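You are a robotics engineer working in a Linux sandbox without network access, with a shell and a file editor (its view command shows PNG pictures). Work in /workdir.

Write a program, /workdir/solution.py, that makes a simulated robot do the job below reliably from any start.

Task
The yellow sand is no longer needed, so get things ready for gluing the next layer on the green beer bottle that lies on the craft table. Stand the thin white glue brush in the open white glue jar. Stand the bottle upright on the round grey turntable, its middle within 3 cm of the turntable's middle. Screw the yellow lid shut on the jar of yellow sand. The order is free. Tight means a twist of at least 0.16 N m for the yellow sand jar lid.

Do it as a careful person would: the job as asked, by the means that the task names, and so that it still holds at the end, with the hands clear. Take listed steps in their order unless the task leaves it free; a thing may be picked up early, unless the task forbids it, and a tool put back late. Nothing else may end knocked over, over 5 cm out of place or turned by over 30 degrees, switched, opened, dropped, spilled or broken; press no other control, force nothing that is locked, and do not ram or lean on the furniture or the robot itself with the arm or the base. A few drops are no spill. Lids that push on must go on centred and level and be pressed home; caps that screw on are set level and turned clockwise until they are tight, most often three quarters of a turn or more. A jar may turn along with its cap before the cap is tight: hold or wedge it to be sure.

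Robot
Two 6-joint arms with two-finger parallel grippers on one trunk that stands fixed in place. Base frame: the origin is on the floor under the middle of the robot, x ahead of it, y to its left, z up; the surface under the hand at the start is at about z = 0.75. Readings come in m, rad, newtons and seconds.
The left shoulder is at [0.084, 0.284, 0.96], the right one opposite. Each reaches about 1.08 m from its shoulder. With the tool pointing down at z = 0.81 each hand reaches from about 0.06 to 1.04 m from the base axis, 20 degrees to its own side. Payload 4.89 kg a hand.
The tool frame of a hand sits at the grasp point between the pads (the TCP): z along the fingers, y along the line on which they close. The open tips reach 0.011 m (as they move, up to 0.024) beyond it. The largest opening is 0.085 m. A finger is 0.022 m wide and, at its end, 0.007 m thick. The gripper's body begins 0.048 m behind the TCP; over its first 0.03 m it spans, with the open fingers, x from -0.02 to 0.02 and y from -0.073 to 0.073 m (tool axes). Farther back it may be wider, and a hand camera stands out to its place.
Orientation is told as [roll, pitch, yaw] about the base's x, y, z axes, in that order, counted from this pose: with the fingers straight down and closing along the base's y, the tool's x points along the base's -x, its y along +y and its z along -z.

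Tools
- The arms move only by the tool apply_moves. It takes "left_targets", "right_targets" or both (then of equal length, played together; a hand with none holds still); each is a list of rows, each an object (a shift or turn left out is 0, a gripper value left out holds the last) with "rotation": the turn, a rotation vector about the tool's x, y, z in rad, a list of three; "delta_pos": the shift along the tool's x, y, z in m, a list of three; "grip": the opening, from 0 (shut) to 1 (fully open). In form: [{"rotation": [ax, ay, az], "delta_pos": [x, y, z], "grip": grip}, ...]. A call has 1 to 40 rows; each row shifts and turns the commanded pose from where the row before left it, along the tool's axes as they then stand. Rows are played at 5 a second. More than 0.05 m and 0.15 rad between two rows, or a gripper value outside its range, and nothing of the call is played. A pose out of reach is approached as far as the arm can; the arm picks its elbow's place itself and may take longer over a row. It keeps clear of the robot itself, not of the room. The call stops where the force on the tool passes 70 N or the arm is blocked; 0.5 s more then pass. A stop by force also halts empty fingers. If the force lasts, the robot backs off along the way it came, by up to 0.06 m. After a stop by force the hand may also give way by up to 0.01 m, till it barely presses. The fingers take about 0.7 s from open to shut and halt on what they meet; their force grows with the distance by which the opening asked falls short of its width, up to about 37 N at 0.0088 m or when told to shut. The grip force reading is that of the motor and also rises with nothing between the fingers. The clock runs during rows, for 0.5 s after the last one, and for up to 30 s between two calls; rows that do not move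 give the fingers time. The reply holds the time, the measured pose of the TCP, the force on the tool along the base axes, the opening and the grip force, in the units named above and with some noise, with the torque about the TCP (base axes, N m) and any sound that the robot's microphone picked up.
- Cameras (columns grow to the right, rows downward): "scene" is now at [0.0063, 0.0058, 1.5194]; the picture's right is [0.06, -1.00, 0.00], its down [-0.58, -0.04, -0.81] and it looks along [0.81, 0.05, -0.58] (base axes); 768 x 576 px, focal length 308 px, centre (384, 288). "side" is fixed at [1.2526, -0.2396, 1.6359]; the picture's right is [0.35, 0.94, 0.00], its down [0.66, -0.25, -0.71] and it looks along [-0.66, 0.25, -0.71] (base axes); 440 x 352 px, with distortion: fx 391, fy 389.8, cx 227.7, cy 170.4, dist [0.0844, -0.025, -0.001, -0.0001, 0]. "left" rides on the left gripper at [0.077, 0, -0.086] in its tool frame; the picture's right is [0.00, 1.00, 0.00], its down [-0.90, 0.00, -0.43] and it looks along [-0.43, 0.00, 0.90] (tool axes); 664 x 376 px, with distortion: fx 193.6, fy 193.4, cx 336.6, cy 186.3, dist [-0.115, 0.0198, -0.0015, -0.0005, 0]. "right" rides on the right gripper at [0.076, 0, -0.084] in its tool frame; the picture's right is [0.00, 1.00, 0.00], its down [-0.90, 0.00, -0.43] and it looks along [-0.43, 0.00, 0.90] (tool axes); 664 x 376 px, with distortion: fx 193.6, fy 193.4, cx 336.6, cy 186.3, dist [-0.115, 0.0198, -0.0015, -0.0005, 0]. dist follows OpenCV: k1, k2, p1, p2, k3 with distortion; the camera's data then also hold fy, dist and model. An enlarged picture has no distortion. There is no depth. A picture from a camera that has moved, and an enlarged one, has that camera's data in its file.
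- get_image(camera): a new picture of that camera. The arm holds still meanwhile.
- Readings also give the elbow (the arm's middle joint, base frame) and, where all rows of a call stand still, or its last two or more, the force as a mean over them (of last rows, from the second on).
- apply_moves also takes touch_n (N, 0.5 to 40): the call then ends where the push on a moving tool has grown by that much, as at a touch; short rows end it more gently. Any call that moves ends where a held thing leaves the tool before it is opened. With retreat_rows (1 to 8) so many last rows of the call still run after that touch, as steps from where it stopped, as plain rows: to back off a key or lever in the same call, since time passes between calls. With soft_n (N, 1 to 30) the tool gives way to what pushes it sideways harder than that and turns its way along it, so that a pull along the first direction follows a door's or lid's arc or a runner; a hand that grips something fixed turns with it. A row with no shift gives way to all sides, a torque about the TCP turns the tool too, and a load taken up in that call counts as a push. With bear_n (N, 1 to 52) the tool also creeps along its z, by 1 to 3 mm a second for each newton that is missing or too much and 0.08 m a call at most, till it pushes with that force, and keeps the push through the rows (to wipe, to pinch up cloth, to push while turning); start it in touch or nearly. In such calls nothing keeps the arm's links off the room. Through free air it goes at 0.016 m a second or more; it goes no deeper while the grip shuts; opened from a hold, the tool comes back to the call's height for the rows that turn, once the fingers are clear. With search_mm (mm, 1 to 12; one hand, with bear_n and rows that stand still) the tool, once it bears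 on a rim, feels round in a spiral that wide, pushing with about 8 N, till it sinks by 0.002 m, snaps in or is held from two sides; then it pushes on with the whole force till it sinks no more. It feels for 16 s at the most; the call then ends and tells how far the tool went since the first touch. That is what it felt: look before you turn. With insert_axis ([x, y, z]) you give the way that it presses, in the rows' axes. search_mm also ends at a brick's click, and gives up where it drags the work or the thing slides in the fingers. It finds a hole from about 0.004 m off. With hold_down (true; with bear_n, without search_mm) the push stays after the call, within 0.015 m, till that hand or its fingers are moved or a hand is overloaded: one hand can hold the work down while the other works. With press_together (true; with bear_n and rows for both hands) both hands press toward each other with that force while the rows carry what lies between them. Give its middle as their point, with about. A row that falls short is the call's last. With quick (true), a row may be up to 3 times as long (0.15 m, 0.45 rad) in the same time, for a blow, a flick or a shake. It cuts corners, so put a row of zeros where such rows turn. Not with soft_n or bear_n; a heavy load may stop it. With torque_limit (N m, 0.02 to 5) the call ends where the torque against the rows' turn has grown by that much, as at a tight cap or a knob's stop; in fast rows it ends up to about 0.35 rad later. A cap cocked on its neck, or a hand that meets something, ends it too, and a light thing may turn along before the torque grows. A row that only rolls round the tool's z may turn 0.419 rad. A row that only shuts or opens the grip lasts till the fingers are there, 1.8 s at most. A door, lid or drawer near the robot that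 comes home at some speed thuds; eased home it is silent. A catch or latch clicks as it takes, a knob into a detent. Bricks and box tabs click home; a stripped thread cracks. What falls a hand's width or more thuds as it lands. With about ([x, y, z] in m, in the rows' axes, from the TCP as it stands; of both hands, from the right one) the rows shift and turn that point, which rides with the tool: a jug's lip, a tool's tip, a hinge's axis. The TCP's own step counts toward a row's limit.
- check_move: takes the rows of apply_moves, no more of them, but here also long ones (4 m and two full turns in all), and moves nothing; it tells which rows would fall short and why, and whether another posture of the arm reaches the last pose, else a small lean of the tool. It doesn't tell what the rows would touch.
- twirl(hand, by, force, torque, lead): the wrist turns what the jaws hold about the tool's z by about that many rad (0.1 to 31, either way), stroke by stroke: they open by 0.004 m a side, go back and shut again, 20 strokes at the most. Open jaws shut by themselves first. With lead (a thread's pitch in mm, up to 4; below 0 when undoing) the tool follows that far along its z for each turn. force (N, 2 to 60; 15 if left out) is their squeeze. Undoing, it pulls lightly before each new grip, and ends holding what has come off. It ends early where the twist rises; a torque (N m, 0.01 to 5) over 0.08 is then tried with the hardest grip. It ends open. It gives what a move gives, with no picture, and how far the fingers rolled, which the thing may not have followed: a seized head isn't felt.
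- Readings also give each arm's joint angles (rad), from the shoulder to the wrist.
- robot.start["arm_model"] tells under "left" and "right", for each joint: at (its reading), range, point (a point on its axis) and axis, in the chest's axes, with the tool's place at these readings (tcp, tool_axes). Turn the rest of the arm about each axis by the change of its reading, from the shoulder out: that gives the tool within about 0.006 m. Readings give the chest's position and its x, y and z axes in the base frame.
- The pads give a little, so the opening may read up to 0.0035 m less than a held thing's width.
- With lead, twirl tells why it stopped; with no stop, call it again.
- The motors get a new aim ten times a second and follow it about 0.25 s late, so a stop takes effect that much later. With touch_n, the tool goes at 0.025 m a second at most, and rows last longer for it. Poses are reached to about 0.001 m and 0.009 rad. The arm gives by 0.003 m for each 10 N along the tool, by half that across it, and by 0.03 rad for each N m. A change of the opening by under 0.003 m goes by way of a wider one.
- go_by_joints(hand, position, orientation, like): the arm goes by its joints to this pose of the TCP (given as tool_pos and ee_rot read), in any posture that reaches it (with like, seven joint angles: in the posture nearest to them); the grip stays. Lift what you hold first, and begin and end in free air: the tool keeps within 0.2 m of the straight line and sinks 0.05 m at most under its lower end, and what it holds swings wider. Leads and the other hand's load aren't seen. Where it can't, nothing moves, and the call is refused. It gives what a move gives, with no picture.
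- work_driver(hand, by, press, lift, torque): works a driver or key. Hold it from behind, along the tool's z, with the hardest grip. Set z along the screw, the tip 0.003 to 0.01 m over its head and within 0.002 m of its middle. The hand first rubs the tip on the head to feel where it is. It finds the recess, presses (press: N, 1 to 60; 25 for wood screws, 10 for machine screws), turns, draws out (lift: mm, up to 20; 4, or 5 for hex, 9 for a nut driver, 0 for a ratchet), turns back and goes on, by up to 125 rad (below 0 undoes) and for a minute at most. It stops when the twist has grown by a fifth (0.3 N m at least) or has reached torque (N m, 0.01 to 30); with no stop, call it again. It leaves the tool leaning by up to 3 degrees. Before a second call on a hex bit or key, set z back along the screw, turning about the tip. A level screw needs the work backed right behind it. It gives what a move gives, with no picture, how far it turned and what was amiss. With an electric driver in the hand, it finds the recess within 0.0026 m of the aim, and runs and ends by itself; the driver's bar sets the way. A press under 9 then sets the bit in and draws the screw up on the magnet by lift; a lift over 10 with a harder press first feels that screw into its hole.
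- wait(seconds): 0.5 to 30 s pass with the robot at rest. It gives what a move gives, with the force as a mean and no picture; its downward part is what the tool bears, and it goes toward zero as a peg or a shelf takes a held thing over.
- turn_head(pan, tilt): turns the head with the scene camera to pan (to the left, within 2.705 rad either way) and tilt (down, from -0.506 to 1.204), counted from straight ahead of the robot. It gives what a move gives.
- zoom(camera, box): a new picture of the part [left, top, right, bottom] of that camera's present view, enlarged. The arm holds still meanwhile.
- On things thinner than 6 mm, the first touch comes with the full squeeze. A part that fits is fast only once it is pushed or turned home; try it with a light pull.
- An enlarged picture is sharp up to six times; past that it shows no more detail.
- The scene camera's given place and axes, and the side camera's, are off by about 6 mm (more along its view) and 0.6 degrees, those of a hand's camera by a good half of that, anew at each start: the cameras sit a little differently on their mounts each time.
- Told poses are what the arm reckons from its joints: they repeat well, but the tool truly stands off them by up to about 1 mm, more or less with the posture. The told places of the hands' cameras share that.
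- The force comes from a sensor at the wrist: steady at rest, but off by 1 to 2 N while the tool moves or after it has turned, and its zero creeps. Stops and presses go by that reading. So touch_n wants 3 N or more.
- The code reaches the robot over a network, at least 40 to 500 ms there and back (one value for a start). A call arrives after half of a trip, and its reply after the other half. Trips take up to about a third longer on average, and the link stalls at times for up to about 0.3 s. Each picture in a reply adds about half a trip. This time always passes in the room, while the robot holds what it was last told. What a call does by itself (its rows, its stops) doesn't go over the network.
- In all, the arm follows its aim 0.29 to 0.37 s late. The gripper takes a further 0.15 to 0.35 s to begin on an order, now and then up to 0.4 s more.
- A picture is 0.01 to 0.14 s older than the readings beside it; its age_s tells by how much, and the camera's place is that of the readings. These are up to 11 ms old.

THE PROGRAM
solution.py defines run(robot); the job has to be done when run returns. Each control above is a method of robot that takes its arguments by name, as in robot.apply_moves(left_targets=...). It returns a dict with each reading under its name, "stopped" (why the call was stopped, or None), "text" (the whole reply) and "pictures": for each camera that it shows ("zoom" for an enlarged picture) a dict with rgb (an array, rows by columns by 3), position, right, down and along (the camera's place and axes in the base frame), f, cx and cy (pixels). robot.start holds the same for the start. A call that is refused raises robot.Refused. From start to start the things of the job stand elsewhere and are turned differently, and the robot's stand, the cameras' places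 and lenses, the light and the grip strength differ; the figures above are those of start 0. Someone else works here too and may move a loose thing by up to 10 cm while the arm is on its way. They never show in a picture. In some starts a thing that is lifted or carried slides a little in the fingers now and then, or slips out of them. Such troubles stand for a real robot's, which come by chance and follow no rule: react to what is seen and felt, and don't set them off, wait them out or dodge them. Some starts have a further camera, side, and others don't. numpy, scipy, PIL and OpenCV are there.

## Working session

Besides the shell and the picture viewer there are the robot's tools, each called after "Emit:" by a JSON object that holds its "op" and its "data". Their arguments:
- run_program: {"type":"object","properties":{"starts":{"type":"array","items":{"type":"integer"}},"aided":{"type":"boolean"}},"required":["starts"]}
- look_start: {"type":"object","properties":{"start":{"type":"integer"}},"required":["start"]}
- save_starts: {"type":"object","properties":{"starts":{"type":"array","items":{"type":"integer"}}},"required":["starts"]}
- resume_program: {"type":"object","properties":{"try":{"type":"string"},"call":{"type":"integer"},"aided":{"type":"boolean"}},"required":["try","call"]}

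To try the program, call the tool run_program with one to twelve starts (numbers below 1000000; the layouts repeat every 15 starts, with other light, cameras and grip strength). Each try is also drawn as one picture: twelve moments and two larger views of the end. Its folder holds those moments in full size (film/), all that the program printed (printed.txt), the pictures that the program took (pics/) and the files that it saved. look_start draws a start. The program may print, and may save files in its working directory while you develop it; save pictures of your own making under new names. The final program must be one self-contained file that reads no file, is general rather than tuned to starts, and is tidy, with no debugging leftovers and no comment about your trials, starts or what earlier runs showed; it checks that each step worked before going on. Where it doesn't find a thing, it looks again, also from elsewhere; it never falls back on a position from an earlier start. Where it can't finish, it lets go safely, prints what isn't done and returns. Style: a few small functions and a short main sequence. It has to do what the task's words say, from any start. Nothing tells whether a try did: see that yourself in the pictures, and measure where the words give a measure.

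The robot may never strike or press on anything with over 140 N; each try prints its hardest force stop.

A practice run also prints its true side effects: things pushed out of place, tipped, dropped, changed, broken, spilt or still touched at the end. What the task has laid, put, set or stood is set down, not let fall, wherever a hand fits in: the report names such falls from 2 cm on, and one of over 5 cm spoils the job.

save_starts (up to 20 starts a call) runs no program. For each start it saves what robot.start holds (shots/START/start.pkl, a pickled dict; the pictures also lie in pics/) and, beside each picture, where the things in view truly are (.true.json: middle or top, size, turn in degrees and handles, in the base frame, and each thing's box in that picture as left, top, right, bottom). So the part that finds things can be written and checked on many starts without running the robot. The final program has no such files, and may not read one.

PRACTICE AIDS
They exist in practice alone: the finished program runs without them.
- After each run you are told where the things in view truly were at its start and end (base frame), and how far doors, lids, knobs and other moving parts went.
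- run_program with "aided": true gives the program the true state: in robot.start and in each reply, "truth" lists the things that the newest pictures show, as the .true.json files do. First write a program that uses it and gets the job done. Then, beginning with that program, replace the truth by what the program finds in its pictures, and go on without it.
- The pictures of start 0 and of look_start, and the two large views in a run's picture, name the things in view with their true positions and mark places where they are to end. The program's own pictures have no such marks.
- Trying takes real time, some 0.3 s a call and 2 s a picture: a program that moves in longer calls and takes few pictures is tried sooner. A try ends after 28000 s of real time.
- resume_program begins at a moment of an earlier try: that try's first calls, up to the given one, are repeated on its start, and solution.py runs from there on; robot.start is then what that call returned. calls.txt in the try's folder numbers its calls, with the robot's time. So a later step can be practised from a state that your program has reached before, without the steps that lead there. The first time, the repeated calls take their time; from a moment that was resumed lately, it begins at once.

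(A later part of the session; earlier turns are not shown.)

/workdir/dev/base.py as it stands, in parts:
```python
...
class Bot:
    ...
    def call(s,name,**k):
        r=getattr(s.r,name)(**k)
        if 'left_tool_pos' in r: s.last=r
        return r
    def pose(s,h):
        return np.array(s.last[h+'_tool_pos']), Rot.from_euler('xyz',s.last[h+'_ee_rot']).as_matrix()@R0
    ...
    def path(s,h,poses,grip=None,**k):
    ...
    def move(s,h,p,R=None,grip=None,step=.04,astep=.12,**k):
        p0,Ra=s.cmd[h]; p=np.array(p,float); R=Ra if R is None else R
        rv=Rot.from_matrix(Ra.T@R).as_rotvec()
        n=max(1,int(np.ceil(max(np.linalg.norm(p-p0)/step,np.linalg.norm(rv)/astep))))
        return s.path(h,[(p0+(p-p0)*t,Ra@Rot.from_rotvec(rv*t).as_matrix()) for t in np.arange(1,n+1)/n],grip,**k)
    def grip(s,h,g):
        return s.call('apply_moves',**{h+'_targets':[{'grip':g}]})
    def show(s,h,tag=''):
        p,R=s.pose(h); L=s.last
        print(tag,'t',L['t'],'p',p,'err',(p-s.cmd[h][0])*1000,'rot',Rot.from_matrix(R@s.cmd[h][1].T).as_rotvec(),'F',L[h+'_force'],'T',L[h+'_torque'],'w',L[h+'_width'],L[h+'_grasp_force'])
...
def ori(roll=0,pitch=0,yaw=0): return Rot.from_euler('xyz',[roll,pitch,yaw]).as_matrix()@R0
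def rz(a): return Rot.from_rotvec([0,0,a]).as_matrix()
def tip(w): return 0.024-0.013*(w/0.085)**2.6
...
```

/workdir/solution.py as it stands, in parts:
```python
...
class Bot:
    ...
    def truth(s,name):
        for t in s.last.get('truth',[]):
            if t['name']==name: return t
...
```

Emit:
{"op": "run_program", "data": {"starts": [3], "aided": true}}

```text
start 3: the program ran to its end; ended at 102 s after 71 calls; force stops 0; side effects: none; picture: runs/005_start3/film.png
truly, at the start (base frame, m): glue brush middle [0.693, 0.432, 0.754], turned -110.0 degrees; glue jar middle [0.578, 0.404, 0.797], turned 90.0 degrees; beer bottle middle [0.614, 0.24, 0.787], turned -148.0 degrees; banding wheel top [0.635, -0.305, 0.812], turned 90.0 degrees; yellow sand jar middle [0.652, 0.041, 0.789], turned -127.0 degrees; small spray bottle trigger middle [0.59, -0.179, 0.93], turned to -0.0 degrees (shut 0.0, open 20.0); paint bottle cap middle [0.539, 0.507, 0.862], turned 110.0 degrees; paint bottle cap middle [0.55, 0.487, 0.85], turned 60.0 degrees; pink paint tube cap middle [0.565, 0.473, 0.845], turned 37.0 degrees; purple paint tube cap middle [0.515, 0.486, 0.845], turned -67.0 degrees; white paint tube cap middle [0.575, 0.509, 0.846], turned 108.0 degrees; red sand jar lid middle [0.558, -0.09, 0.826], turned 87.0 degrees; small spray bottle middle [0.56, -0.185, 0.862], turned -170.0 degrees; pink paint tube middle [0.562, 0.476, 0.8], turned 37.0 degrees; purple paint tube middle [0.521, 0.489, 0.801], turned -67.0 degrees; white paint tube middle [0.57, 0.507, 0.801], turned 108.0 degrees
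truly, at the end (base frame, m): glue brush middle [0.693, 0.432, 0.754], turned -110.0 degrees; glue jar middle [0.578, 0.404, 0.797], turned 90.0 degrees; beer bottle middle [0.614, 0.24, 0.787], turned -148.0 degrees; banding wheel top [0.635, -0.305, 0.812], turned 90.0 degrees; yellow sand jar middle [0.65, 0.041, 0.789], turned 173.0 degrees; yellow sand jar lid middle [0.65, 0.041, 0.826], turned 140.0 degrees; blue sand jar lid middle [0.55, 0.005, 0.826], turned 78.0 degrees; red sand jar lid middle [0.558, -0.09, 0.826], turned 87.0 degrees; blue sand jar middle [0.55, 0.005, 0.789], turned 78.0 degrees; small spray bottle trigger middle [0.59, -0.179, 0.93], turned to -0.0 degrees (shut 0.0, open 20.0); funnel middle [0.677, -0.076, 0.791], turned -70.0 degrees; rinsing glass middle [0.8, -0.005, 0.8], turned 90.0 degrees; red sand jar middle [0.558, -0.09, 0.789], turned 87.0 degrees; small spray bottle middle [0.56, -0.185, 0.862], turned -170.0 degrees; mixing cup middle [0.815, -0.095, 0.78], turned 90.0 degrees; spares drawer middle [0.591, -0.529, 0.867], slid to 0.0 (shut 0.0, open 0.095)
truly, parts that move: small spray bottle trigger turns from 0 (shut) to 20 (open) degrees: -0 at the start, -0 to -0 on the way, -0 at the end; spares drawer slides from 0 (shut) to 95 (open) mm: 0 at the start, 0 to 0 on the way, 0 at the end
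over t 20.5 p [0.6504 0.041  0.8666] err [ 0.3336 -0.5981  1.2129] rot [0.0003 0.001  0.    ] F [-0.1, 0.1, -0.3] T [0.0, -0.03, -0.01] w 0.0473 40.6
   STOP stopped in row 12 (left hand): the force on the tool changed by as much as was asked; the commanded pose now lies on the row's line, as far along as t
touch t 23.6 p [0.6505 0.0411 0.8492] err [0. 0. 0.] rot [0. 0. 0.] F [-0.2, -0.7, 0.5] T [0.1, 0.0, 0.04] w 0.0473 40.4
tot 0.2 tz 0.111 [-2.1, 0.1, 14.4] 0.849
tot 0.4 tz 0.160 [-1.1, 0.3, 14.7] 0.8489
tot 0.6 tz 0.271 [-4.1, 0.0, 14.1] 0.8489
[([0.653, 0.041, 0.789], -128.0, 0), ([0.653, 0.041, 0.828], 55.0, 0)]
tot 0.8 tz -0.043 [-1.5, 1.1, 15.3] 0.8488
tot 1.0 tz -0.052 [-0.6, 1.0, 14.5] 0.8486
tot 1.2 tz 0.029 [-0.2, 0.5, 13.1] 0.8485
tot 1.4 tz 0.131 [-0.8, -1.0, 13.3] 0.8484
tot 1.6 tz 0.210 [-2.6, -0.8, 14.9] 0.8483
tot 1.8 tz 0.223 [-2.9, -2.4, 12.5] 0.848
[([0.652, 0.041, 0.789], -130.0, 0), ([0.652, 0.041, 0.827], -13.0, 0)]
tot 2.0 tz -0.052 [-0.4, 1.0, 13.7] 0.848
tot 2.2 tz -0.042 [0.6, 0.7, 14.0] 0.848
tot 2.4 tz 0.049 [-1.2, 0.8, 15.2] 0.8479
tot 2.6 tz 0.079 [-2.0, 1.0, 15.6] 0.8478
tot 2.8 tz 0.191 [-2.2, 0.3, 16.0] 0.8476
tot 3.0 tz 0.274 [-4.5, -1.0, 15.1] 0.8475
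[([0.652, 0.041, 0.789], -131.0, 0), ([0.652, 0.041, 0.827], -82.0, 0)]
tot 3.2 tz -0.011 [-0.6, 0.2, 14.0] 0.8466
tot 3.4 tz 0.061 [-1.5, -0.5, 14.8] 0.8465
tot 3.6 tz 0.050 [-1.2, 0.0, 12.1] 0.8463
tot 3.8 tz 0.089 [-0.7, 0.6, 13.2] 0.8462
tot 4.0 tz 0.167 [-1.6, 1.6, 13.6] 0.8461
tot 4.2 tz 0.230 [-3.3, 0.8, 12.9] 0.8461
[([0.652, 0.041, 0.789], -132.0, 0), ([0.652, 0.041, 0.826], -151.0, 0)]
tot 4.4 tz -0.034 [-0.9, 1.1, 14.2] 0.8461
tot 4.6 tz 0.050 [0.4, -0.1, 13.9] 0.846
tot 4.8 tz 0.080 [-0.4, 0.0, 14.6] 0.846
tot 5.0 tz 0.165 [1.1, -2.0, 14.2] 0.846
tot 5.2 tz 0.230 [-2.5, -0.5, 15.3] 0.846
tot 5.4 tz 0.338 [-3.2, -3.7, 15.6] 0.846
[([0.651, 0.04, 0.789], 173.0, 0), ([0.651, 0.04, 0.826], 141.0, 0)]
```

```bash
cd /workdir; cat runs/005*/printed.txt | cut -c1-250
```

```text
over t 20.5 p [0.6504 0.041  0.8666] err [ 0.3336 -0.5981  1.2129] rot [0.0003 0.001  0.    ] F [-0.1, 0.1, -0.3] T [0.0, -0.03, -0.01] w 0.0473 40.6
   STOP stopped in row 12 (left hand): the force on the tool changed by as much as was asked; the commanded pose now lies on the row's line, as far along as t
touch t 23.6 p [0.6505 0.0411 0.8492] err [0. 0. 0.] rot [0. 0. 0.] F [-0.2, -0.7, 0.5] T [0.1, 0.0, 0.04] w 0.0473 40.4
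tot 0.2 tz 0.111 [-2.1, 0.1, 14.4] 0.849
tot 0.4 tz 0.160 [-1.1, 0.3, 14.7] 0.8489
tot 0.6 tz 0.271 [-4.1, 0.0, 14.1] 0.8489
[([0.653, 0.041, 0.789], -128.0, 0), ([0.653, 0.041, 0.828], 55.0, 0)]
tot 0.8 tz -0.043 [-1.5, 1.1, 15.3] 0.8488
tot 1.0 tz -0.052 [-0.6, 1.0, 14.5] 0.8486
tot 1.2 tz 0.029 [-0.2, 0.5, 13.1] 0.8485
tot 1.4 tz 0.131 [-0.8, -1.0, 13.3] 0.8484
tot 1.6 tz 0.210 [-2.6, -0.8, 14.9] 0.8483
tot 1.8 tz 0.223 [-2.9, -2.4, 12.5] 0.848
[([0.652, 0.041, 0.789], -130.0, 0), ([0.652, 0.041, 0.827], -13.0, 0)]
tot 2.0 tz -0.052 [-0.4, 1.0, 13.7] 0.848
tot 2.2 tz -0.042 [0.6, 0.7, 14.0] 0.848
tot 2.4 tz 0.049 [-1.2, 0.8, 15.2] 0.8479
tot 2.6 tz 0.079 [-2.0, 1.0, 15.6] 0.8478
tot 2.8 tz 0.191 [-2.2, 0.3, 16.0] 0.8476
tot 3.0 tz 0.274 [-4.5, -1.0, 15.1] 0.8475
[([0.652, 0.041, 0.789], -131.0, 0), ([0.652, 0.041, 0.827], -82.0, 0)]
tot 3.2 tz -0.011 [-0.6, 0.2, 14.0] 0.8466
tot 3.4 tz 0.061 [-1.5, -0.5, 14.8] 0.8465
tot 3.6 tz 0.050 [-1.2, 0.0, 12.1] 0.8463
tot 3.8 tz 0.089 [-0.7, 0.6, 13.2] 0.8462
tot 4.0 tz 0.167 [-1.6, 1.6, 13.6] 0.8461
tot 4.2 tz 0.230 [-3.3, 0.8, 12.9] 0.8461
[([0.652, 0.041, 0.789], -132.0, 0), ([0.652, 0.041, 0.826], -151.0, 0)]
tot 4.4 tz -0.034 [-0.9, 1.1, 14.2] 0.8461
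tot 4.6 tz 0.050 [0.4, -0.1, 13.9] 0.846
tot 4.8 tz 0.080 [-0.4, 0.0, 14.6] 0.846
tot 5.0 tz 0.165 [1.1, -2.0, 14.2] 0.846
tot 5.2 tz 0.230 [-2.5, -0.5, 15.3] 0.846
tot 5.4 tz 0.338 [-3.2, -3.7, 15.6] 0.846
[([0.651, 0.04, 0.789], 173.0, 0), ([0.651, 0.04, 0.826], 141.0, 0)]
```

```bash
cd /workdir; cat dev/base.py > solution.py; cat >> solution.py <<'E'
def run(robot):
    b=Bot(robot); h='left'
    c=np.array([0.6505,0.041,0.828])
    b.grip(h,0.72); b.move(h,b.cmd[h][0]+[0,0,0.05])
    Ra=ori(0,0,0.3); p0=np.array([0.6505,0.041,0.8225+tip(0.047)])
    b.move(h,p0+[0,0,0.04],Ra); b.move(h,p0,step=0.005); b.grip(h,0); b.show(h,'grip')
    def at(a,dz): return p0+[0,0,dz], rz(a)@Ra
    def tz():
        v=[]
        for i in range(3):
            b.call('wait',seconds=0.5)
            p,_=b.pose(h); v.append((np.array(b.last[h+'_torque'])+np.cross(p-c,b.last[h+'_force']))[2])
        return np.array(v)
    def tr():
        r=b.call('get_image',camera=h); return [(t['centre'],t['yaw'],t['tilt']) for t in r['truth'] if 'yellow' in t['name']]
    a=0
    print(tr())
    for dz in [0.003,0.006,0.009,0.012,0.015]:
        b.move(h,*at(a,-dz),step=0.002); print('dz',dz,tz(),b.last[h+'_force'])
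        for k in range(6):
            b.path(h,[at(a-0.03,-dz),at(a-0.06,-dz)]); a-=0.06
            print('  a %.2f'%a,b.last[h+'_torque'][2],tz(),b.last[h+'_force'],b.pose(h)[0][2])
        print(tr())
    b.move(h,*at(a,0)); b.grip(h,0.72)
    b.move(h,*at(a,0.15))
E
sed -n 66,71p runs/005*/calls.txt
```

```text
66 97.3 s apply_moves
67 97.5 s zoom
68 97.8 s get_image
69 98.9 s apply_moves
70 100.5 s apply_moves
71 102.1 s apply_moves
```

Emit:
{"op": "resume_program", "data": {"try": "005_start3", "call": 70, "aided": true}}

```text
start 3: the program ran to its end; ended at 286 s after 154 calls; force stops 0; side effects: none; picture: runs/006_start3/film.png
truly, at the start (base frame, m): glue brush middle [0.693, 0.432, 0.754], turned -110.0 degrees; glue jar middle [0.578, 0.404, 0.797], turned 90.0 degrees; beer bottle middle [0.614, 0.24, 0.787], turned -148.0 degrees; banding wheel top [0.635, -0.305, 0.812], turned 90.0 degrees; yellow sand jar middle [0.652, 0.041, 0.789], turned -127.0 degrees; small spray bottle trigger middle [0.59, -0.179, 0.93], turned to -0.0 degrees (shut 0.0, open 20.0); paint bottle cap middle [0.539, 0.507, 0.862], turned 110.0 degrees; paint bottle cap middle [0.55, 0.487, 0.85], turned 60.0 degrees; pink paint tube cap middle [0.565, 0.473, 0.845], turned 37.0 degrees; purple paint tube cap middle [0.515, 0.486, 0.845], turned -67.0 degrees; white paint tube cap middle [0.575, 0.509, 0.846], turned 108.0 degrees; red sand jar lid middle [0.558, -0.09, 0.826], turned 87.0 degrees; small spray bottle middle [0.56, -0.185, 0.862], turned -170.0 degrees; pink paint tube middle [0.562, 0.476, 0.8], turned 37.0 degrees; purple paint tube middle [0.521, 0.489, 0.801], turned -67.0 degrees; white paint tube middle [0.57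, 0.507, 0.801], turned 108.0 degrees
truly, at the end (base frame, m): glue brush middle [0.693, 0.432, 0.754], turned -110.0 degrees; glue jar middle [0.578, 0.404, 0.797], turned 90.0 degrees; beer bottle middle [0.614, 0.24, 0.787], turned -148.0 degrees; banding wheel top [0.635, -0.305, 0.812], turned 90.0 degrees; yellow sand jar middle [0.651, 0.043, 0.789], turned 80.0 degrees; yellow sand jar lid middle [0.651, 0.043, 0.826], turned 38.0 degrees; blue sand jar lid middle [0.55, 0.005, 0.826], turned 78.0 degrees; red sand jar lid middle [0.558, -0.09, 0.826], turned 87.0 degrees; blue sand jar middle [0.55, 0.005, 0.789], turned 78.0 degrees; small spray bottle trigger middle [0.59, -0.179, 0.93], turned to -0.0 degrees (shut 0.0, open 20.0); funnel middle [0.677, -0.076, 0.791], turned -70.0 degrees; rinsing glass middle [0.8, -0.005, 0.8], turned 90.0 degrees; red sand jar middle [0.558, -0.09, 0.789], turned 87.0 degrees; small spray bottle middle [0.56, -0.185, 0.862], turned -170.0 degrees; mixing cup middle [0.815, -0.095, 0.78], turned 90.0 degrees; spares drawer middle [0.591, -0.529, 0.867], slid to 0.0 (shut 0.0, open 0.095)
truly, parts that move: small spray bottle trigger turns from 0 (shut) to 20 (open) degrees: -0 at the start, -0 to -0 on the way, -0 at the end; spares drawer slides from 0 (shut) to 95 (open) mm: 0 at the start, 0 to 0 on the way, 0 at the end
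0489 -0.0488 -0.0581] [1.4, 2.6, 7.9]
  a -0.06 0.0 [-0.0373 -0.0476 -0.0476] [2.8, 1.6, 8.8] 0.8438
  a -0.12 0.02 [-0.0283 -0.0379 -0.0282] [1.3, 1.2, 8.6] 0.8436
  a -0.18 0.01 [-0.0193 -0.0297 -0.0297] [0.3, 0.1, 8.3] 0.8436
  a -0.24 0.03 [-0.0078 -0.0281 -0.0178] [1.5, 1.7, 8.2] 0.8436
  a -0.30 0.0 [-0.0182 -0.0184 -0.0293] [0.9, 0.1, 6.6] 0.8436
  a -0.36 0.03 [ 0.0018 -0.008  -0.0078] [1.6, 1.9, 8.4] 0.8436
[([0.651, 0.041, 0.789], 152.0, 0), ([0.651, 0.041, 0.826], 120.0, 0)]
dz 0.006 [-0.0206 -0.0106 -0.0103] [-1.3, 0.8, 12.5]
  a -0.42 0.06 [0.012  0.0016 0.0017] [0.5, 1.5, 11.7] 0.8436
  a -0.48 0.01 [-0.0093  0.0008 -0.0005] [-0.6, -0.1, 12.6] 0.8435
  a -0.54 0.05 [0.0215 0.0013 0.0203] [-0.5, 1.2, 12.4] 0.8436
  a -0.60 0.11 [0.0298 0.0199 0.0197] [-0.8, 0.6, 11.6] 0.8435
  a -0.66 0.08 [0.0391 0.0288 0.0292] [-0.7, -0.2, 11.5] 0.8435
  a -0.72 0.11 [0.0398 0.0393 0.0395] [-0.9, 0.9, 11.7] 0.8435
[([0.651, 0.041, 0.789], 132.0, 0), ([0.651, 0.041, 0.826], 99.0, 0)]
dz 0.009 [0.0382 0.0284 0.0385] [-1.4, 0.2, 17.3]
  a -0.78 0.16 [0.0692 0.0387 0.0388] [-1.5, 0.3, 17.5] 0.8436
  a -0.84 0.15 [0.0584 0.0478 0.0381] [-2.1, 0.2, 16.9] 0.8436
  a -0.90 0.15 [0.0778 0.0472 0.0464] [-1.7, -0.5, 17.0] 0.8437
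  a -0.96 0.16 [0.0846 0.0656 0.0561] [-2.3, -0.1, 17.3] 0.8437
  a -1.02 0.15 [0.0452 0.065  0.0552] [-2.2, -0.6, 17.1] 0.8436
  a -1.08 0.17 [0.087  0.0873 0.0859] [-1.5, -0.9, 15.9] 0.8435
[([0.652, 0.041, 0.789], 113.0, 0), ([0.652, 0.041, 0.826], 79.0, 0)]
dz 0.012 [0.0646 0.0764 0.0747] [-3.3, 0.0, 23.5]
  a -1.14 0.2 [0.1167 0.0867 0.0867] [-1.8, 0.1, 22.5] 0.8436
  a -1.20 0.21 [0.1139 0.0943 0.1043] [-2.6, -0.7, 21.8] 0.8436
  a -1.26 0.22 [0.0944 0.0834 0.0937] [-2.1, -1.7, 21.7] 0.8436
  a -1.32 0.23 [0.1223 0.1043 0.1048] [-2.6, -0.3, 22.6] 0.8436
  a -1.38 0.25 [0.1299 0.1105 0.1002] [-3.1, -2.3, 22.1] 0.8436
  a -1.44 0.21 [0.1215 0.1115 0.0921] [-3.2, -0.8, 21.7] 0.8436
[([0.653, 0.041, 0.789], 96.0, 0), ([0.652, 0.04, 0.826], 58.0, 0)]
dz 0.015 [0.1084 0.1087 0.0999] [-4.2, -1.6, 27.7]
  a -1.50 0.28 [0.1496 0.1176 0.1177] [-4.7, -1.9, 27.1] 0.8434
  a -1.56 0.3 [0.168  0.1391 0.1294] [-3.5, -1.8, 27.9] 0.8432
  a -1.62 0.31 [0.1558 0.1367 0.127 ] [-4.8, -2.2, 27.4] 0.8432
  a -1.68 0.31 [0.1552 0.1361 0.136 ] [-4.3, -2.8, 27.0] 0.8432
  a -1.74 0.3 [0.1667 0.1466 0.1378] [-4.3, -1.7, 27.5] 0.8431
  a -1.80 0.32 [0.174  0.1334 0.1361] [-4.2, -2.6, 27.2] 0.8431
[([0.654, 0.041, 0.789], 80.0, 0), ([0.654, 0.041, 0.826], 38.0, 0)]
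```

```bash
cd /workdir; head -12 runs/006*/printed.txt | cut -c1-250
```

```text
grip t 110.5 p [0.6508 0.0407 0.8438] err [ 0.3    -0.3     0.0855] rot [ 0.0009 -0.0029  0.007 ] F [2.0, 1.7, 3.0] T [-0.23, 0.28, -0.06] w 0.0473 40.9
[([0.65, 0.041, 0.789], 173.0, 0), ([0.65, 0.041, 0.826], 140.0, 0)]
dz 0.003 [-0.0489 -0.0488 -0.0581] [1.4, 2.6, 7.9]
  a -0.06 0.0 [-0.0373 -0.0476 -0.0476] [2.8, 1.6, 8.8] 0.8438
  a -0.12 0.02 [-0.0283 -0.0379 -0.0282] [1.3, 1.2, 8.6] 0.8436
  a -0.18 0.01 [-0.0193 -0.0297 -0.0297] [0.3, 0.1, 8.3] 0.8436
  a -0.24 0.03 [-0.0078 -0.0281 -0.0178] [1.5, 1.7, 8.2] 0.8436
  a -0.30 0.0 [-0.0182 -0.0184 -0.0293] [0.9, 0.1, 6.6] 0.8436
  a -0.36 0.03 [ 0.0018 -0.008  -0.0078] [1.6, 1.9, 8.4] 0.8436
[([0.651, 0.041, 0.789], 152.0, 0), ([0.651, 0.041, 0.826], 120.0, 0)]
dz 0.006 [-0.0206 -0.0106 -0.0103] [-1.3, 0.8, 12.5]
  a -0.42 0.06 [0.012  0.0016 0.0017] [0.5, 1.5, 11.7] 0.8436
```

```bash
cd /workdir; cat dev/base.py > solution.py; cat >> solution.py <<'E'
def run(robot):
    b=Bot(robot); h='left'
    p0=np.array([0.6512,0.0428,0.8225+tip(0.047)]); Ra=ori(0,0,-1.5)
    def at(a,dz): return p0+[0,0,dz], rz(a)@Ra
    def tr():
        r=b.call('get_image',camera=h); d={t['name']:t for t in r['truth'] if 'yellow' in t['name']}
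        j,l=d['yellow sand jar'],d['yellow sand jar lid']
        return j['centre'],j['yaw'],l['centre'],(l['yaw']-j['yaw']+180)%360-180
    b.move(h,*at(0,0.03)); b.move(h,*at(0,0),step=0.005); b.show(h,'open'); b.grip(h,0); b.show(h,'grip')
    a=0
    def turn(d,dz,n=1):
        nonlocal a
        for i in range(n):
            m=int(np.ceil(abs(d)/0.05)); b.path(h,[at(a+d*t,-dz) for t in np.arange(1,m+1)/m]); a+=d
            print('  a %.2f'%a,b.last[h+'_torque'][2],b.last[h+'_force'],b.pose(h)[0][2])
        print(tr())
    b.move(h,*at(a,-0.017),step=0.002); b.show(h,'pressed')
    turn(0.1,0.017,6); turn(0.6,0.017,2)
    for dz in [0.017,0.01,0.003]:
        b.move(h,*at(a,-dz),step=0.002)
        print('dz',dz); turn(-0.2,dz,2); turn(0.2,dz,2)
    b.move(h,*at(a,-0.02),step=0.002)
    turn(-0.5,0.02,2); turn(-0.1,0.02,3);turn(-0.1,0.02,1);turn(-0.1,0.02,1);turn(-0.1,0.02,1);turn(-0.1,0.02,1);turn(-0.1,0.02,1);turn(-0.1,0.02,1);turn(-0.1,0.02,1)
    b.move(h,*at(a,0),step=0.005); b.grip(h,0.72); b.show(h,'open')
    b.move(h,*at(a,0.15))
E
```

```text
(no output)
```

Emit:
{"op": "resume_program", "data": {"try": "006_start3", "call": 154, "aided": true}}

```text
start 3: the program ran to its end; ended at 279 s after 60 calls; force stops 0; side effects: none; picture: runs/007_start3/film.png
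truly, at the start (base frame, m): glue brush middle [0.693, 0.432, 0.754], turned -110.0 degrees; glue jar middle [0.578, 0.404, 0.797], turned 90.0 degrees; beer bottle middle [0.614, 0.24, 0.787], turned -148.0 degrees; banding wheel top [0.635, -0.305, 0.812], turned 90.0 degrees; yellow sand jar middle [0.652, 0.041, 0.789], turned -127.0 degrees; small spray bottle trigger middle [0.59, -0.179, 0.93], turned to -0.0 degrees (shut 0.0, open 20.0); paint bottle cap middle [0.539, 0.507, 0.862], turned 110.0 degrees; paint bottle cap middle [0.55, 0.487, 0.85], turned 60.0 degrees; pink paint tube cap middle [0.565, 0.473, 0.845], turned 37.0 degrees; purple paint tube cap middle [0.515, 0.486, 0.845], turned -67.0 degrees; white paint tube cap middle [0.575, 0.509, 0.846], turned 108.0 degrees; red sand jar lid middle [0.558, -0.09, 0.826], turned 87.0 degrees; small spray bottle middle [0.56, -0.185, 0.862], turned -170.0 degrees; pink paint tube middle [0.562, 0.476, 0.8], turned 37.0 degrees; purple paint tube middle [0.521, 0.489, 0.801], turned -67.0 degrees; white paint tube middle [0.57, 0.507, 0.801], turned 108.0 degrees
truly, at the end (base frame, m): glue brush middle [0.693, 0.432, 0.754], turned -110.0 degrees; glue jar middle [0.578, 0.404, 0.797], turned 90.0 degrees; beer bottle middle [0.614, 0.24, 0.787], turned -148.0 degrees; banding wheel top [0.635, -0.305, 0.812], turned 90.0 degrees; yellow sand jar middle [0.651, 0.046, 0.789], turned 74.0 degrees; yellow sand jar lid middle [0.651, 0.046, 0.826], turned 29.0 degrees; blue sand jar lid middle [0.55, 0.005, 0.826], turned 78.0 degrees; red sand jar lid middle [0.558, -0.09, 0.826], turned 87.0 degrees; blue sand jar middle [0.55, 0.005, 0.789], turned 78.0 degrees; small spray bottle trigger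 middle [0.59, -0.179, 0.93], turned to -0.0 degrees (shut 0.0, open 20.0); funnel middle [0.677, -0.076, 0.791], turned -70.0 degrees; rinsing glass middle [0.8, -0.005, 0.8], turned 90.0 degrees; red sand jar middle [0.558, -0.09, 0.789], turned 87.0 degrees; small spray bottle middle [0.56, -0.185, 0.862], turned -170.0 degrees; mixing cup middle [0.815, -0.095, 0.78], turned 90.0 degrees; glue jar lid middle [0.578, 0.319, 0.757], turned 89.0 degrees
truly, parts that move: small spray bottle trigger turns from 0 (shut) to 20 (open) degrees: -0 at the start, -0 to -0 on the way, -0 at the end
[-13.1, 2.2, 50.6] T [0.38, -0.2, 0.14] w 0.0473 40.9
  a 0.10 0.02 [-10.9, 3.2, 50.3] 0.8429
  a 0.20 0.05 [-10.8, 1.3, 50.3] 0.8432
  a 0.30 0.04 [-8.8, 1.5, 49.3] 0.8431
  a 0.40 0.04 [-7.6, 1.9, 49.8] 0.843
  a 0.50 -0.01 [-8.1, 1.4, 50.5] 0.843
  a 0.60 0.0 [-7.1, 1.6, 50.3] 0.843
([0.653, 0.044, 0.789], 74.0, [0.653, 0.044, 0.826], -3.0)
  a 1.20 -0.1 [-2.0, 3.0, 51.2] 0.8431
  a 1.80 -0.13 [0.1, 5.6, 52.7] 0.8434
([0.653, 0.043, 0.789], 77.0, [0.654, 0.043, 0.827], 63.0)
dz 0.017
  a 1.60 -0.01 [-0.4, 3.8, 51.6] 0.8428
  a 1.40 0.04 [0.9, 2.0, 50.8] 0.8425
([0.654, 0.043, 0.789], 76.0, [0.654, 0.043, 0.826], 42.0)
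  a 1.60 -0.12 [1.0, 3.6, 51.4] 0.8426
  a 1.80 -0.14 [2.6, 3.3, 52.3] 0.8427
([0.654, 0.043, 0.789], 77.0, [0.654, 0.043, 0.827], 63.0)
dz 0.01
  a 1.60 -0.01 [2.2, 0.8, 37.0] 0.8426
  a 1.40 0.03 [3.1, 0.3, 34.3] 0.8424
([0.653, 0.043, 0.789], 77.0, [0.653, 0.043, 0.826], 41.0)
  a 1.60 -0.1 [3.8, 1.1, 34.8] 0.8425
  a 1.80 -0.12 [3.7, 1.5, 37.7] 0.8426
([0.653, 0.043, 0.789], 78.0, [0.653, 0.043, 0.827], 62.0)
dz 0.003
  a 1.60 0.01 [4.0, -0.5, 20.9] 0.8425
  a 1.40 0.02 [2.7, -1.5, 21.3] 0.8424
([0.653, 0.043, 0.789], 78.0, [0.653, 0.043, 0.827], 40.0)
  a 1.60 -0.09 [3.5, 1.2, 21.4] 0.8426
  a 1.80 -0.1 [4.1, 2.3, 24.4] 0.8427
([0.652, 0.043, 0.789], 78.0, [0.652, 0.043, 0.827], 63.0)
  a 1.30 0.05 [-2.5, 1.5, 45.4] 0.8369
  a 0.80 0.12 [-3.1, -2.3, 43.1] 0.8365
([0.652, 0.043, 0.789], 78.0, [0.652, 0.043, 0.826], 8.0)
  a 0.70 0.14 [-4.0, -2.7, 42.0] 0.8365
  a 0.60 0.13 [-4.4, -2.4, 42.3] 0.8364
  a 0.50 0.14 [-4.0, -2.4, 41.7] 0.8363
([0.653, 0.043, 0.789], 78.0, [0.653, 0.043, 0.826], -9.0)
  a 0.40 0.14 [-5.3, -2.5, 41.4] 0.8362
([0.653, 0.043, 0.789], 78.0, [0.653, 0.043, 0.826], -14.0)
  a 0.30 0.16 [-5.6, -3.0, 41.8] 0.8361
([0.653, 0.043, 0.789], 78.0, [0.653, 0.043, 0.826], -20.0)
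  a 0.20 0.19 [-5.1, -3.7, 41.9] 0.8359
([0.653, 0.044, 0.789], 78.0, [0.653, 0.044, 0.826], -26.0)
  a 0.10 0.23 [-5.5, -3.5, 41.7] 0.8358
([0.653, 0.044, 0.789], 77.0, [0.653, 0.044, 0.826], -30.0)
  a -0.00 0.32 [-5.6, -3.6, 41.3] 0.8357
([0.653, 0.044, 0.789], 77.0, [0.653, 0.044, 0.826], -36.0)
  a -0.10 0.34 [-7.2, -1.6, 41.0] 0.8356
([0.653, 0.044, 0.789], 76.0, [0.653, 0.044, 0.826], -41.0)
  a -0.20 0.41 [-5.7, -3.7, 38.7] 0.8356
([0.653, 0.044, 0.789], 75.0, [0.653, 0.044, 0.826], -45.0)
open t 277.8 p [0.6507 0.0432 0.8358] err [-0.5     0.4    -7.9145] rot [-0.0042 -0.0015  0.002 ] F [-5.1, -2.0, -3.7] T [0.28, -0.7, 0.16] w 0.0616 0.1
```

```bash
cd /workdir; head -22 runs/007*/printed.txt | cut -c1-250
```

```text
open t 207.7 p [0.6505 0.0438 0.8437] err [-0.7     1.     -0.0145] rot [-0.0005  0.007   0.004 ] F [-9.5, 1.8, 18.7] T [0.19, -0.47, 0.14] w 0.0473 41.0
grip t 208.7 p [0.6506 0.0438 0.8437] err [-0.6     1.     -0.0145] rot [-0.0005  0.007   0.004 ] F [-8.9, 1.3, 17.7] T [0.2, -0.52, 0.14] w 0.0473 40.5
pressed t 211.3 p [0.6513 0.0432 0.8431] err [ 0.1     0.4    16.3855] rot [-0.0022  0.0028  0.004 ] F [-13.1, 2.2, 50.6] T [0.38, -0.2, 0.14] w 0.0473 40.9
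  a 0.10 0.02 [-10.9, 3.2, 50.3] 0.8429
  a 0.20 0.05 [-10.8, 1.3, 50.3] 0.8432
  a 0.30 0.04 [-8.8, 1.5, 49.3] 0.8431
  a 0.40 0.04 [-7.6, 1.9, 49.8] 0.843
  a 0.50 -0.01 [-8.1, 1.4, 50.5] 0.843
  a 0.60 0.0 [-7.1, 1.6, 50.3] 0.843
([0.653, 0.044, 0.789], 74.0, [0.653, 0.044, 0.826], -3.0)
  a 1.20 -0.1 [-2.0, 3.0, 51.2] 0.8431
  a 1.80 -0.13 [0.1, 5.6, 52.7] 0.8434
([0.653, 0.043, 0.789], 77.0, [0.654, 0.043, 0.827], 63.0)
dz 0.017
  a 1.60 -0.01 [-0.4, 3.8, 51.6] 0.8428
  a 1.40 0.04 [0.9, 2.0, 50.8] 0.8425
([0.654, 0.043, 0.789], 76.0, [0.654, 0.043, 0.826], 42.0)
  a 1.60 -0.12 [1.0, 3.6, 51.4] 0.8426
  a 1.80 -0.14 [2.6, 3.3, 52.3] 0.8427
([0.654, 0.043, 0.789], 77.0, [0.654, 0.043, 0.827], 63.0)
dz 0.01
  a 1.60 -0.01 [2.2, 0.8, 37.0] 0.8426
```

```bash
cd /workdir; cat > dev/kin_check.py <<'E'
import pickle,numpy as np
from scipy.spatial.transform import Rotation as Rot
np.set_printoptions(precision=4,suppress=True,linewidth=200)
R0=np.diag([-1.,1,-1]);UP=np.array([0,0,1.])
def ik(h,p,R):
    s=1 if h=='left' else -1
    B=np.array([0.06,0.42*s,0.96]); z=R[:,2]
    W=p-0.242*z; v=W-B; psi=np.arctan2(v[1],v[0])+s*np.arcsin(0.134/np.hypot(v[0],v[1]))
    r=np.array([np.cos(psi),np.sin(psi),0]); n=np.cross(UP,r)
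    w=np.cross(z,n); w/=np.linalg.norm(w)
    k=W-0.1*w-B; a,b=k@r,k[2]; d=np.hypot(a,b)
    el=np.arccos((d*d-.425**2-.392**2)/(2*.425*.392))
    j1=np.arctan2(a,b)-np.arccos((d*d+.425**2-.392**2)/(2*d*.425))
    j4=np.arctan2(w[2],w@r)+j1+el
    roll=np.arctan2(w@R[:,1],-w@R[:,0])
    return np.array([-s*psi,j1,0,el,j4,np.arccos(n@z),roll])
L=pickle.load(open('/workdir/runs/003_start0/log.pkl','rb'))
S=[l[2] for l in L]+[pickle.load(open(f'/workdir/shots/{s}/start.pkl','rb')) for s in (1,2)]
for st in S:
    for h in('left','right'):
        p=np.array(st[h+'_tool_pos']);R=Rot.from_euler('xyz',st[h+'_ee_rot']).as_matrix()@R0
        print(h,ik(h,p,R),st[h+'_joint angles'])
E
python3 dev/kin_check.py
```

```text
left [ 0.2616  0.1586  0.      1.1218  1.2804  1.5708 -0.2616] [0.262, 0.159, 0.0, 1.121, 1.279, 1.571, 0.262]
right [-0.4346 -0.0225  0.      1.4448  1.4215  1.569  -0.4346] [-0.435, -0.023, 0.0, 1.445, 1.422, 1.569, -0.435]
left [ 0.261   0.1618  0.      1.117   1.2769  1.5713 -1.834 ] [0.262, 0.162, 0.0, 1.117, 1.278, 1.571, 1.833]
right [-0.4346 -0.0225  0.      1.4448  1.4215  1.569  -0.4346] [-0.435, -0.023, 0.0, 1.445, 1.422, 1.569, -0.435]
left [0.26   0.1607 0.     1.1194 1.2785 1.572  0.944 ] [0.26, 0.161, 0.0, 1.121, 1.279, 1.569, -0.944]
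right [-0.4345 -0.0222  0.      1.4446  1.4215  1.569  -0.4345] [-0.435, -0.023, 0.0, 1.445, 1.422, 1.569, -0.435]
left [0.2602 0.1585 0.     1.1226 1.2817 1.5736 2.1378] [0.26, 0.157, 0.0, 1.124, 1.283, 1.569, -2.136]
right [-0.4346 -0.0225  0.      1.4448  1.4215  1.569  -0.4346] [-0.435, -0.023, 0.0, 1.445, 1.422, 1.569, -0.435]
left [-0.0653  0.2541  0.      1.4527  1.7068  1.5708  0.0653] [-0.066, 0.255, 0.0, 1.454, 1.707, 1.571, -0.065]
right [0.2107 0.0404 0.     1.5017 1.5421 1.5708 0.2107] [0.209, 0.04, 0.0, 1.503, 1.543, 1.571, 0.209]
left [-0.1072 -0.1284  0.      1.9149  1.7845  1.5706  0.1072] [-0.106, -0.129, 0.0, 1.915, 1.785, 1.571, -0.106]
right [0.1696 0.2346 0.     1.5257 1.7603 1.5708 0.1696] [0.169, 0.236, 0.0, 1.525, 1.761, 1.571, 0.169]
```

```bash
cd /workdir; cat > dev/p_motion.py <<'E'
"""Craft table: stand the bottle on the turntable, screw the sand jar shut, stand the brush in the glue."""
from itertools import combinations, product

import cv2
import numpy as np
from scipy import ndimage, optimize
from scipy.spatial.transform import Rotation

UP = np.array([0.0, 0.0, 1.0])
TABLE = 0.75
SIDES = {"left": 1, "right": -1}
UPPER_ARM, FOREARM, WRIST_SIDE, WRIST_OUT, HAND = 0.425, 0.392, 0.134, 0.1, 0.242
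FULL_OPENING = 0.085
AREA = np.array([[0.3, -0.9], [1.3, 0.9]])
NO_BALLS = np.zeros((0, 4))


class Trouble(Exception):
    """A step did not work out."""


# ---------------------------------------------------------------- geometry

def unit(v):
    return v / np.linalg.norm(v, axis=-1, keepdims=True)


def level(angle):
    """The horizontal direction with this heading."""
    return np.stack([np.cos(angle), np.sin(angle), np.zeros_like(angle)], -1)


def heading(v):
    return np.arctan2(v[1], v[0])


def frame(origin, x, z):
    """Pose matrices from their origins and their x and z axes."""
    origin, x, z = np.broadcast_arrays(origin, x, z)
    poses = np.zeros(origin.shape[:-1] + (4, 4))
    poses[..., :3, :] = np.stack([x, np.cross(z, x), z, origin], -1)
    poses[..., 3, 3] = 1
    return poses


def motion(shift=(0, 0, 0), turn=(0, 0, 0), about=(0, 0, 0)):
    """The matrix that turns about a point and then shifts."""
    matrix = np.eye(4)
    matrix[:3, :3] = Rotation.from_rotvec(turn).as_matrix()
    matrix[:3, 3] = np.add(shift, about) - matrix[:3, :3] @ about
    return matrix


def carry(pose, points):
    """Points given in the frame of a pose, in the outer frame."""
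    return points @ pose[:3, :3].T + pose[:3, 3]


def turn_between(a, b):
    return Rotation.from_matrix(a[:3, :3].T @ b[:3, :3]).as_rotvec()


def straight(a, b, step=0.02):
    """Poses on the straight way from pose a to pose b."""
    turn, shift = turn_between(a, b), b[:3, 3] - a[:3, 3]
    count = int(max(np.linalg.norm(shift) / step, np.linalg.norm(turn) / 0.08)) + 1
    return np.array([motion(shift * t) @ a @ motion(turn=turn * t) for t in np.arange(1, count + 1) / count])


def tip_reach(opening):
    """How far the fingertips stand beyond the TCP."""
    return 0.024 - 0.013 * (opening / FULL_OPENING) ** 2.6


# ---------------------------------------------------------------- the arm's shape and reach

def arm_plane(side, places, ways):
    """For TCP places and finger directions: the arm's base, its plane's axes and its middle wrist axis."""
    base = np.array([0.06, 0.42 * SIDES[side], 0.96])
    x, y, _ = (places - HAND * ways - base).T
    out = level(np.arctan2(y, x) + SIDES[side] * np.arcsin(np.minimum(WRIST_SIDE / np.hypot(x, y), 1)))
    across = np.cross(UP, out)
    return base, out, across, unit(np.cross(ways, across))


def rolled(side, places, ways, rolls):
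    """Tool poses from TCP places, finger directions and angles of the last joint."""
    axis = arm_plane(side, places, ways)[3]
    rolls = np.asarray(rolls)[..., None]
    return frame(places, -axis * np.cos(rolls) - np.cross(ways, axis) * np.sin(rolls), ways)


def roll_of(side, poses):
    axis = arm_plane(side, poses[..., :3, 3], poses[..., :3, 2])[3]
    return np.arctan2((axis * poses[..., :3, 1]).sum(-1), -(axis * poses[..., :3, 0]).sum(-1))


def arm_balls(side, poses):
    """Centres and radii of balls that cover the arm's links along a path; None if it can't follow the path."""
    places, ways = poses[:, :3, 3], poses[:, :3, 2]
    base, out, across, axis = arm_plane(side, places, ways)
    inward = -SIDES[side] * across
    wrist = places - HAND * ways - WRIST_OUT * axis
    end = wrist - WRIST_SIDE * inward
    span = np.linalg.norm(end - base, axis=1)
    ahead = ((end - base) * out).sum(1)
    if (span.max() > UPPER_ARM + FOREARM - 0.006 or ahead.min() < 0.12 or abs((ways * across).sum(1)).max() > 0.87
            or ((ways * out).sum(1) < -0.6).any() or abs(np.unwrap(roll_of(side, poses))).max() > 2.97):
        return None
    rise = np.arcsin((end[:, 2] - base[2]) / span) + np.arccos((span**2 + UPPER_ARM**2 - FOREARM**2) / (2 * span * UPPER_ARM))
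    elbow = base + UPPER_ARM * (np.cos(rise)[:, None] * out + np.sin(rise)[:, None] * UP)
    links = [(elbow + 0.15 * inward, elbow - 0.02 * inward, 0.065, 4), (elbow, end, 0.045, 9),
             (end - 0.03 * inward, wrist, 0.045, 5), (wrist - 0.03 * axis, wrist + WRIST_OUT * axis, 0.045, 4)]
    centres = np.concatenate([np.linspace(a, b, n, axis=1) for a, b, _, n in links], 1)
    return centres, np.concatenate([[radius] * n for _, _, radius, n in links])


def hand_balls(opening):
    """Balls (x, y, z, radius in the tool frame) that cover the fingers, and balls that cover the rest of the hand."""
    half, tip = opening / 2, tip_reach(opening)
    fingers = [(x, s * (half + 0.004), tip - z, 0.006) for x, s, z in product((-0.006, 0.006), (-1, 1), (0.005, 0.02, 0.035))]
    knuckles = [(0, s * y, z, 0.017) for s in (-1, 1) for y, z in ((half + 0.012, tip - 0.05), (0.035 + half / 2, -0.06), (0.05, -0.085))]
    body = [(0, 0, -0.075, 0.027), (0.083, 0, -0.098, 0.024), (-0.043, 0, -0.11, 0.024)]
    return np.array(fingers), np.array(knuckles + body + [(0, 0, -z, 0.043) for z in np.arange(0.115, 0.28, 0.04)])


class Room:
    """The heights of what stands on the table, and the free space above them."""
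    CELL = 0.01
    XS, YS = (np.arange(low, high, 0.01) for low, high in AREA.T)
    ZS = TABLE + np.arange(0, 0.5, 0.01)

    def __init__(self, heights):
        self.heights = heights
        self.free = ndimage.distance_transform_edt(self.ZS >= heights[..., None]) * self.CELL - self.CELL / 2

    def near(self, balls, margin=0.0):
        """The cells under some balls."""
        distance = np.hypot(self.XS[:, None, None] - balls[:, 0], self.YS[:, None] - balls[:, 1])
        return distance < balls[:, 3] + margin

    def without(self, balls, margin=0.015):
        return Room(np.where(self.near(balls, margin).any(-1), 0, self.heights))

    def plus(self, balls):
        return Room(np.maximum(self.heights, (self.near(balls) * (balls[:, 2] + balls[:, 3])).max(-1)))

    def gap(self, points):
        """Distances from points to the nearest thing, the table top aside."""
        cells = (points - [*AREA[0], TABLE]) / self.CELL
        return ndimage.map_coordinates(self.free, np.moveaxis(cells, -1, 0), order=1, mode="nearest")

    def clearance(self, side, poses, opening, load=NO_BALLS):
        """The least distance of arm, hand and load from things along a path; -1 if it is out of reach."""
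        links = arm_balls(side, poses)
        if links is None:
            return -1.0
        fingers, body = hand_balls(opening)
        balls = np.vstack([fingers, load, body])
        centres = np.concatenate([np.einsum("nij,kj->nki", poses[:, :3, :3], balls[:, :3]) + poses[:, None, :3, 3], links[0]], 1)
        radii = np.concatenate([balls[:, 3], links[1]])
        over_table = (centres[..., 2] - radii - TABLE)[:, len(fingers) + len(load):]
        return min((self.gap(centres) - radii).min(), 2 * over_table.min())


def sweep(side, a, b):
    """Poses from a to b that turn the last joint the way its range allows."""
    roll_a, roll_b = roll_of(side, a), roll_of(side, b)
    bend = np.arccos(np.clip(a[:3, 2] @ b[:3, 2], -1, 1))
    count = int(max(np.linalg.norm(b[:3, 3] - a[:3, 3]) / 0.02, (abs(roll_b - roll_a) + bend) / 0.07)) + 1
    t = np.arange(1, count + 1)[:, None] / count
    return rolled(side, a[:3, 3] * (1 - t) + b[:3, 3] * t, unit(a[:3, 2] * (1 - t) + b[:3, 2] * t), roll_a + (roll_b - roll_a) * t[:, 0])


def raised(side, pose, height, pull):
    """The pose lifted to a height and drawn toward the shoulder by a share of that lift."""
    lift = height - pose[2, 3]
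    return motion(lift * (UP - pull * arm_plane(side, pose[:3, 3], pose[:3, 2])[1])) @ pose


def best_route(room, side, a, b, opening, load=NO_BALLS):
    """The lowest roomy way from pose a up, over and down to pose b, as (clearance, poses)."""
    routes = []
    for lift, pull in product((0.0, 0.04, 0.08, 0.13, 0.19, 0.26), (0.0, 0.5, 1.2)):
        over_a, over_b = (raised(side, pose, max(a[2, 3], b[2, 3]) + lift, pull) for pose in (a, b))
        over = sweep(side, over_a, over_b)
        poses = np.concatenate([straight(a, over_a), over, straight(over_b, b)])
        least = room.clearance(side, poses, opening, load)
        merit = min(least, 0.04) + 0.5 * min(room.clearance(side, over, opening, load), 0.06) - 0.02 * lift - 0.001 * pull
        routes.append((merit, least, poses))
    return max(routes, key=lambda route: route[0])[1:]


# ---------------------------------------------------------------- moving a hand

class Arm:
    """One arm: its commanded pose, what it holds and its readings."""

    def __init__(self, robot, side):
        self.robot, self.side = robot, side
        self.reply = robot.start
        self.aim = self.measured()
        self.opening = self.read("width")
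        self.load = NO_BALLS
        self.mount = np.eye(4)

    def read(self, name):
        return np.array(self.reply[f"{self.side}_{name}"])

    def measured(self):
        turn = Rotation.from_euler("xyz", self.read("ee_rot")).as_matrix()
        return frame(self.read("tool_pos"), -turn[:, 0], -turn[:, 2])

    def play(self, rows, **options):
        self.reply = self.robot.apply_moves(**{f"{self.side}_targets": rows}, **options)
        return self.reply["stopped"] or any("out of reach" in key for key in self.reply)

    def follow(self, poses, **options):
        """Go through the poses; False if the arm stopped on the way."""
        for first in range(0, len(poses), 40):
            rows = []
            for pose in poses[first:first + 40]:
                shift = self.aim[:3, :3].T @ (pose[:3, 3] - self.aim[:3, 3])
                rows.append({"rotation": turn_between(self.aim, pose).tolist(), "delta_pos": shift.tolist()})
                self.aim = pose
            if self.play(rows, **options):
                self.aim = self.measured()
                return False
        return True

    def go(self, pose, step=0.02):
        if not self.follow(straight(self.aim, pose, step)):
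            raise Trouble(f"the {self.side} hand was stopped: {self.reply['stopped']}")

    def shift(self, by, step=0.02):
        self.go(motion(by) @ self.aim, step)

    def feel(self, by, force=4.0, step=0.002):
        """Shift slowly till something is touched; True if so."""
        return not self.follow(straight(self.aim, motion(by) @ self.aim, step), touch_n=force)

    def grip(self, opening):
        """Set the opening; gives the width at which the fingers came to rest."""
        self.play([{"grip": opening / FULL_OPENING}])
        self.opening = float(self.read("width"))
        return self.opening

    def travel(self, room, pose):
        """Go to a pose by a way that keeps clear of the things on the table."""
        least, poses = best_route(room, self.side, self.aim, pose, self.opening, self.load)
        if least < -0.01:
            raise Trouble(f"no clear way for the {self.side} hand")
        if not self.follow(poses if len(self.load) else np.concatenate([poses[1:-1:2], poses[-1:]])):
            raise Trouble(f"the {self.side} hand was stopped: {self.reply['stopped']}")

    def posed(self, x, y, z, tilt, roll):
        """A pose on this arm's own side (y counts outward), with the fingers tilted ahead."""
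        sign = SIDES[self.side]
        return rolled(self.side, np.array([x, y * sign, z]), np.array([np.sin(tilt), 0, -np.cos(tilt)]), roll * sign)

    def park(self, room):
        self.travel(room, self.posed(0.42, 0.66, 1.2, 0, 0))
E
cat > dev/t_survey.py <<'E'

import pickle, time
def run(robot):
    room=Room(np.full((len(Room.XS),len(Room.YS)),1.0))
    arms={s:Arm(robot,s) for s in SIDES}; pics=[]; truth={}
    def shot(cam,**k):
        r=robot.zoom(camera=cam,**k) if k else robot.get_image(camera=cam)
        p=r['pictures']['zoom' if k else cam]; p['cam']=cam
        for t in r.get('truth',[]): truth.setdefault(t['name'],t)
        pics.append(p); return p
    for a in arms.values(): a.park(room)
    robot.turn_head(pan=0,tilt=0.8)
    shot('scene',box=[164,108,604,438])
    for a in arms.values():
        for v in [(0.52,0.5,1.15,0,0),(0.78,0.42,1.12,0.2,-2.5),(0.8,0.1,1.1,0.3,2.3),(0.55,0.1,1.2,-0.2,1.0),(0.62,0.22,1.1,0,-0.8)]:
            a.travel(room,a.posed(*v)); shot(a.side)['tool']=a.measured()
            print(a.side,v,a.reply['t'],np.round((a.measured()-a.aim)[:3,3],4),np.round(turn_between(a.aim,a.measured()),3))
        a.park(room)
    pickle.dump((pics,truth),open('survey.pkl','wb'))
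E
cat dev/p_motion.py dev/t_survey.py > solution.py
cat > dev/t1.py <<'E'
exec(open('/workdir/dev/p_motion.py').read())
import pickle,time
class R: start=pickle.load(open('/workdir/shots/0/start.pkl','rb'))
room=Room(np.full((len(Room.XS),len(Room.YS)),1.0))
for s in SIDES:
    a=Arm(R,s)
    for v in [(0.42,0.66,1.2,0,0),(0.52,0.5,1.15,0,0),(0.78,0.42,1.12,0.2,-2.5),(0.8,0.1,1.1,0.3,2.3),(0.55,0.1,1.2,-0.2,1.0),(0.62,0.22,1.1,0,-0.8),(0.42,0.66,1.2,0,0)]:
        t=time.time(); b=a.posed(*v); c,P=best_route(room,s,a.aim,b,0.085); a.aim=b
        Q=np.concatenate([P[1:-1:2],P[-1:]])
        print(s,v,round(c,3),len(P),round(time.time()-t,2),max(np.linalg.norm(turn_between(x,y)) for x,y in zip(Q,Q[1:])))
E
python3 dev/t1.py
```

```text
left (0.42, 0.66, 1.2, 0, 0) 0.066 26 0.11 0.11118701545866058
left (0.52, 0.5, 1.15, 0, 0) 0.143 14 0.1 0.0893904433328988
left (0.78, 0.42, 1.12, 0.2, -2.5) 0.108 42 0.1 0.11885091932549226
left (0.8, 0.1, 1.1, 0.3, 2.3) 0.084 74 0.12 0.14854551734090207
left (0.55, 0.1, 1.2, -0.2, 1.0) 0.104 32 0.09 0.10375783392755772
left (0.62, 0.22, 1.1, 0, -0.8) 0.093 35 0.12 0.13928007103140722
left (0.42, 0.66, 1.2, 0, 0) 0.113 31 0.12 0.028821551825766803
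right (0.42, 0.66, 1.2, 0, 0) 0.106 36 0.11 0.07605441535916803
right (0.52, 0.5, 1.15, 0, 0) 0.143 14 0.08 0.0893904433328988
right (0.78, 0.42, 1.12, 0.2, -2.5) 0.108 42 0.09 0.11885091932549226
right (0.8, 0.1, 1.1, 0.3, 2.3) 0.084 74 0.11 0.14854551734090207
right (0.55, 0.1, 1.2, -0.2, 1.0) 0.104 32 0.09 0.10375783392755772
right (0.62, 0.22, 1.1, 0, -0.8) 0.093 35 0.08 0.13928007103140722
right (0.42, 0.66, 1.2, 0, 0) 0.113 31 0.11 0.028821551825766803
```

```bash
cd /workdir; python3 - <<'E'
s=open('dev/p_motion.py').read()
s=s.replace('''def straight(a, b, step=0.02):''','''def straight(a, b, step=0.02, turn_step=0.08):''').replace("np.linalg.norm(turn) / 0.08)","np.linalg.norm(turn) / turn_step)")
s=s.replace('''        """Go through the poses; False if the arm stopped on the way."""
''','''        """Go through the poses; False if the arm stopped on the way."""
        poses = np.concatenate([straight(a, b, 0.048, 0.145) for a, b in zip([self.aim, *poses], poses)])
''')
open('dev/p_motion.py','w').write(s)
E
cat dev/p_motion.py dev/t_survey.py > solution.py
```

```text
(no output)
```

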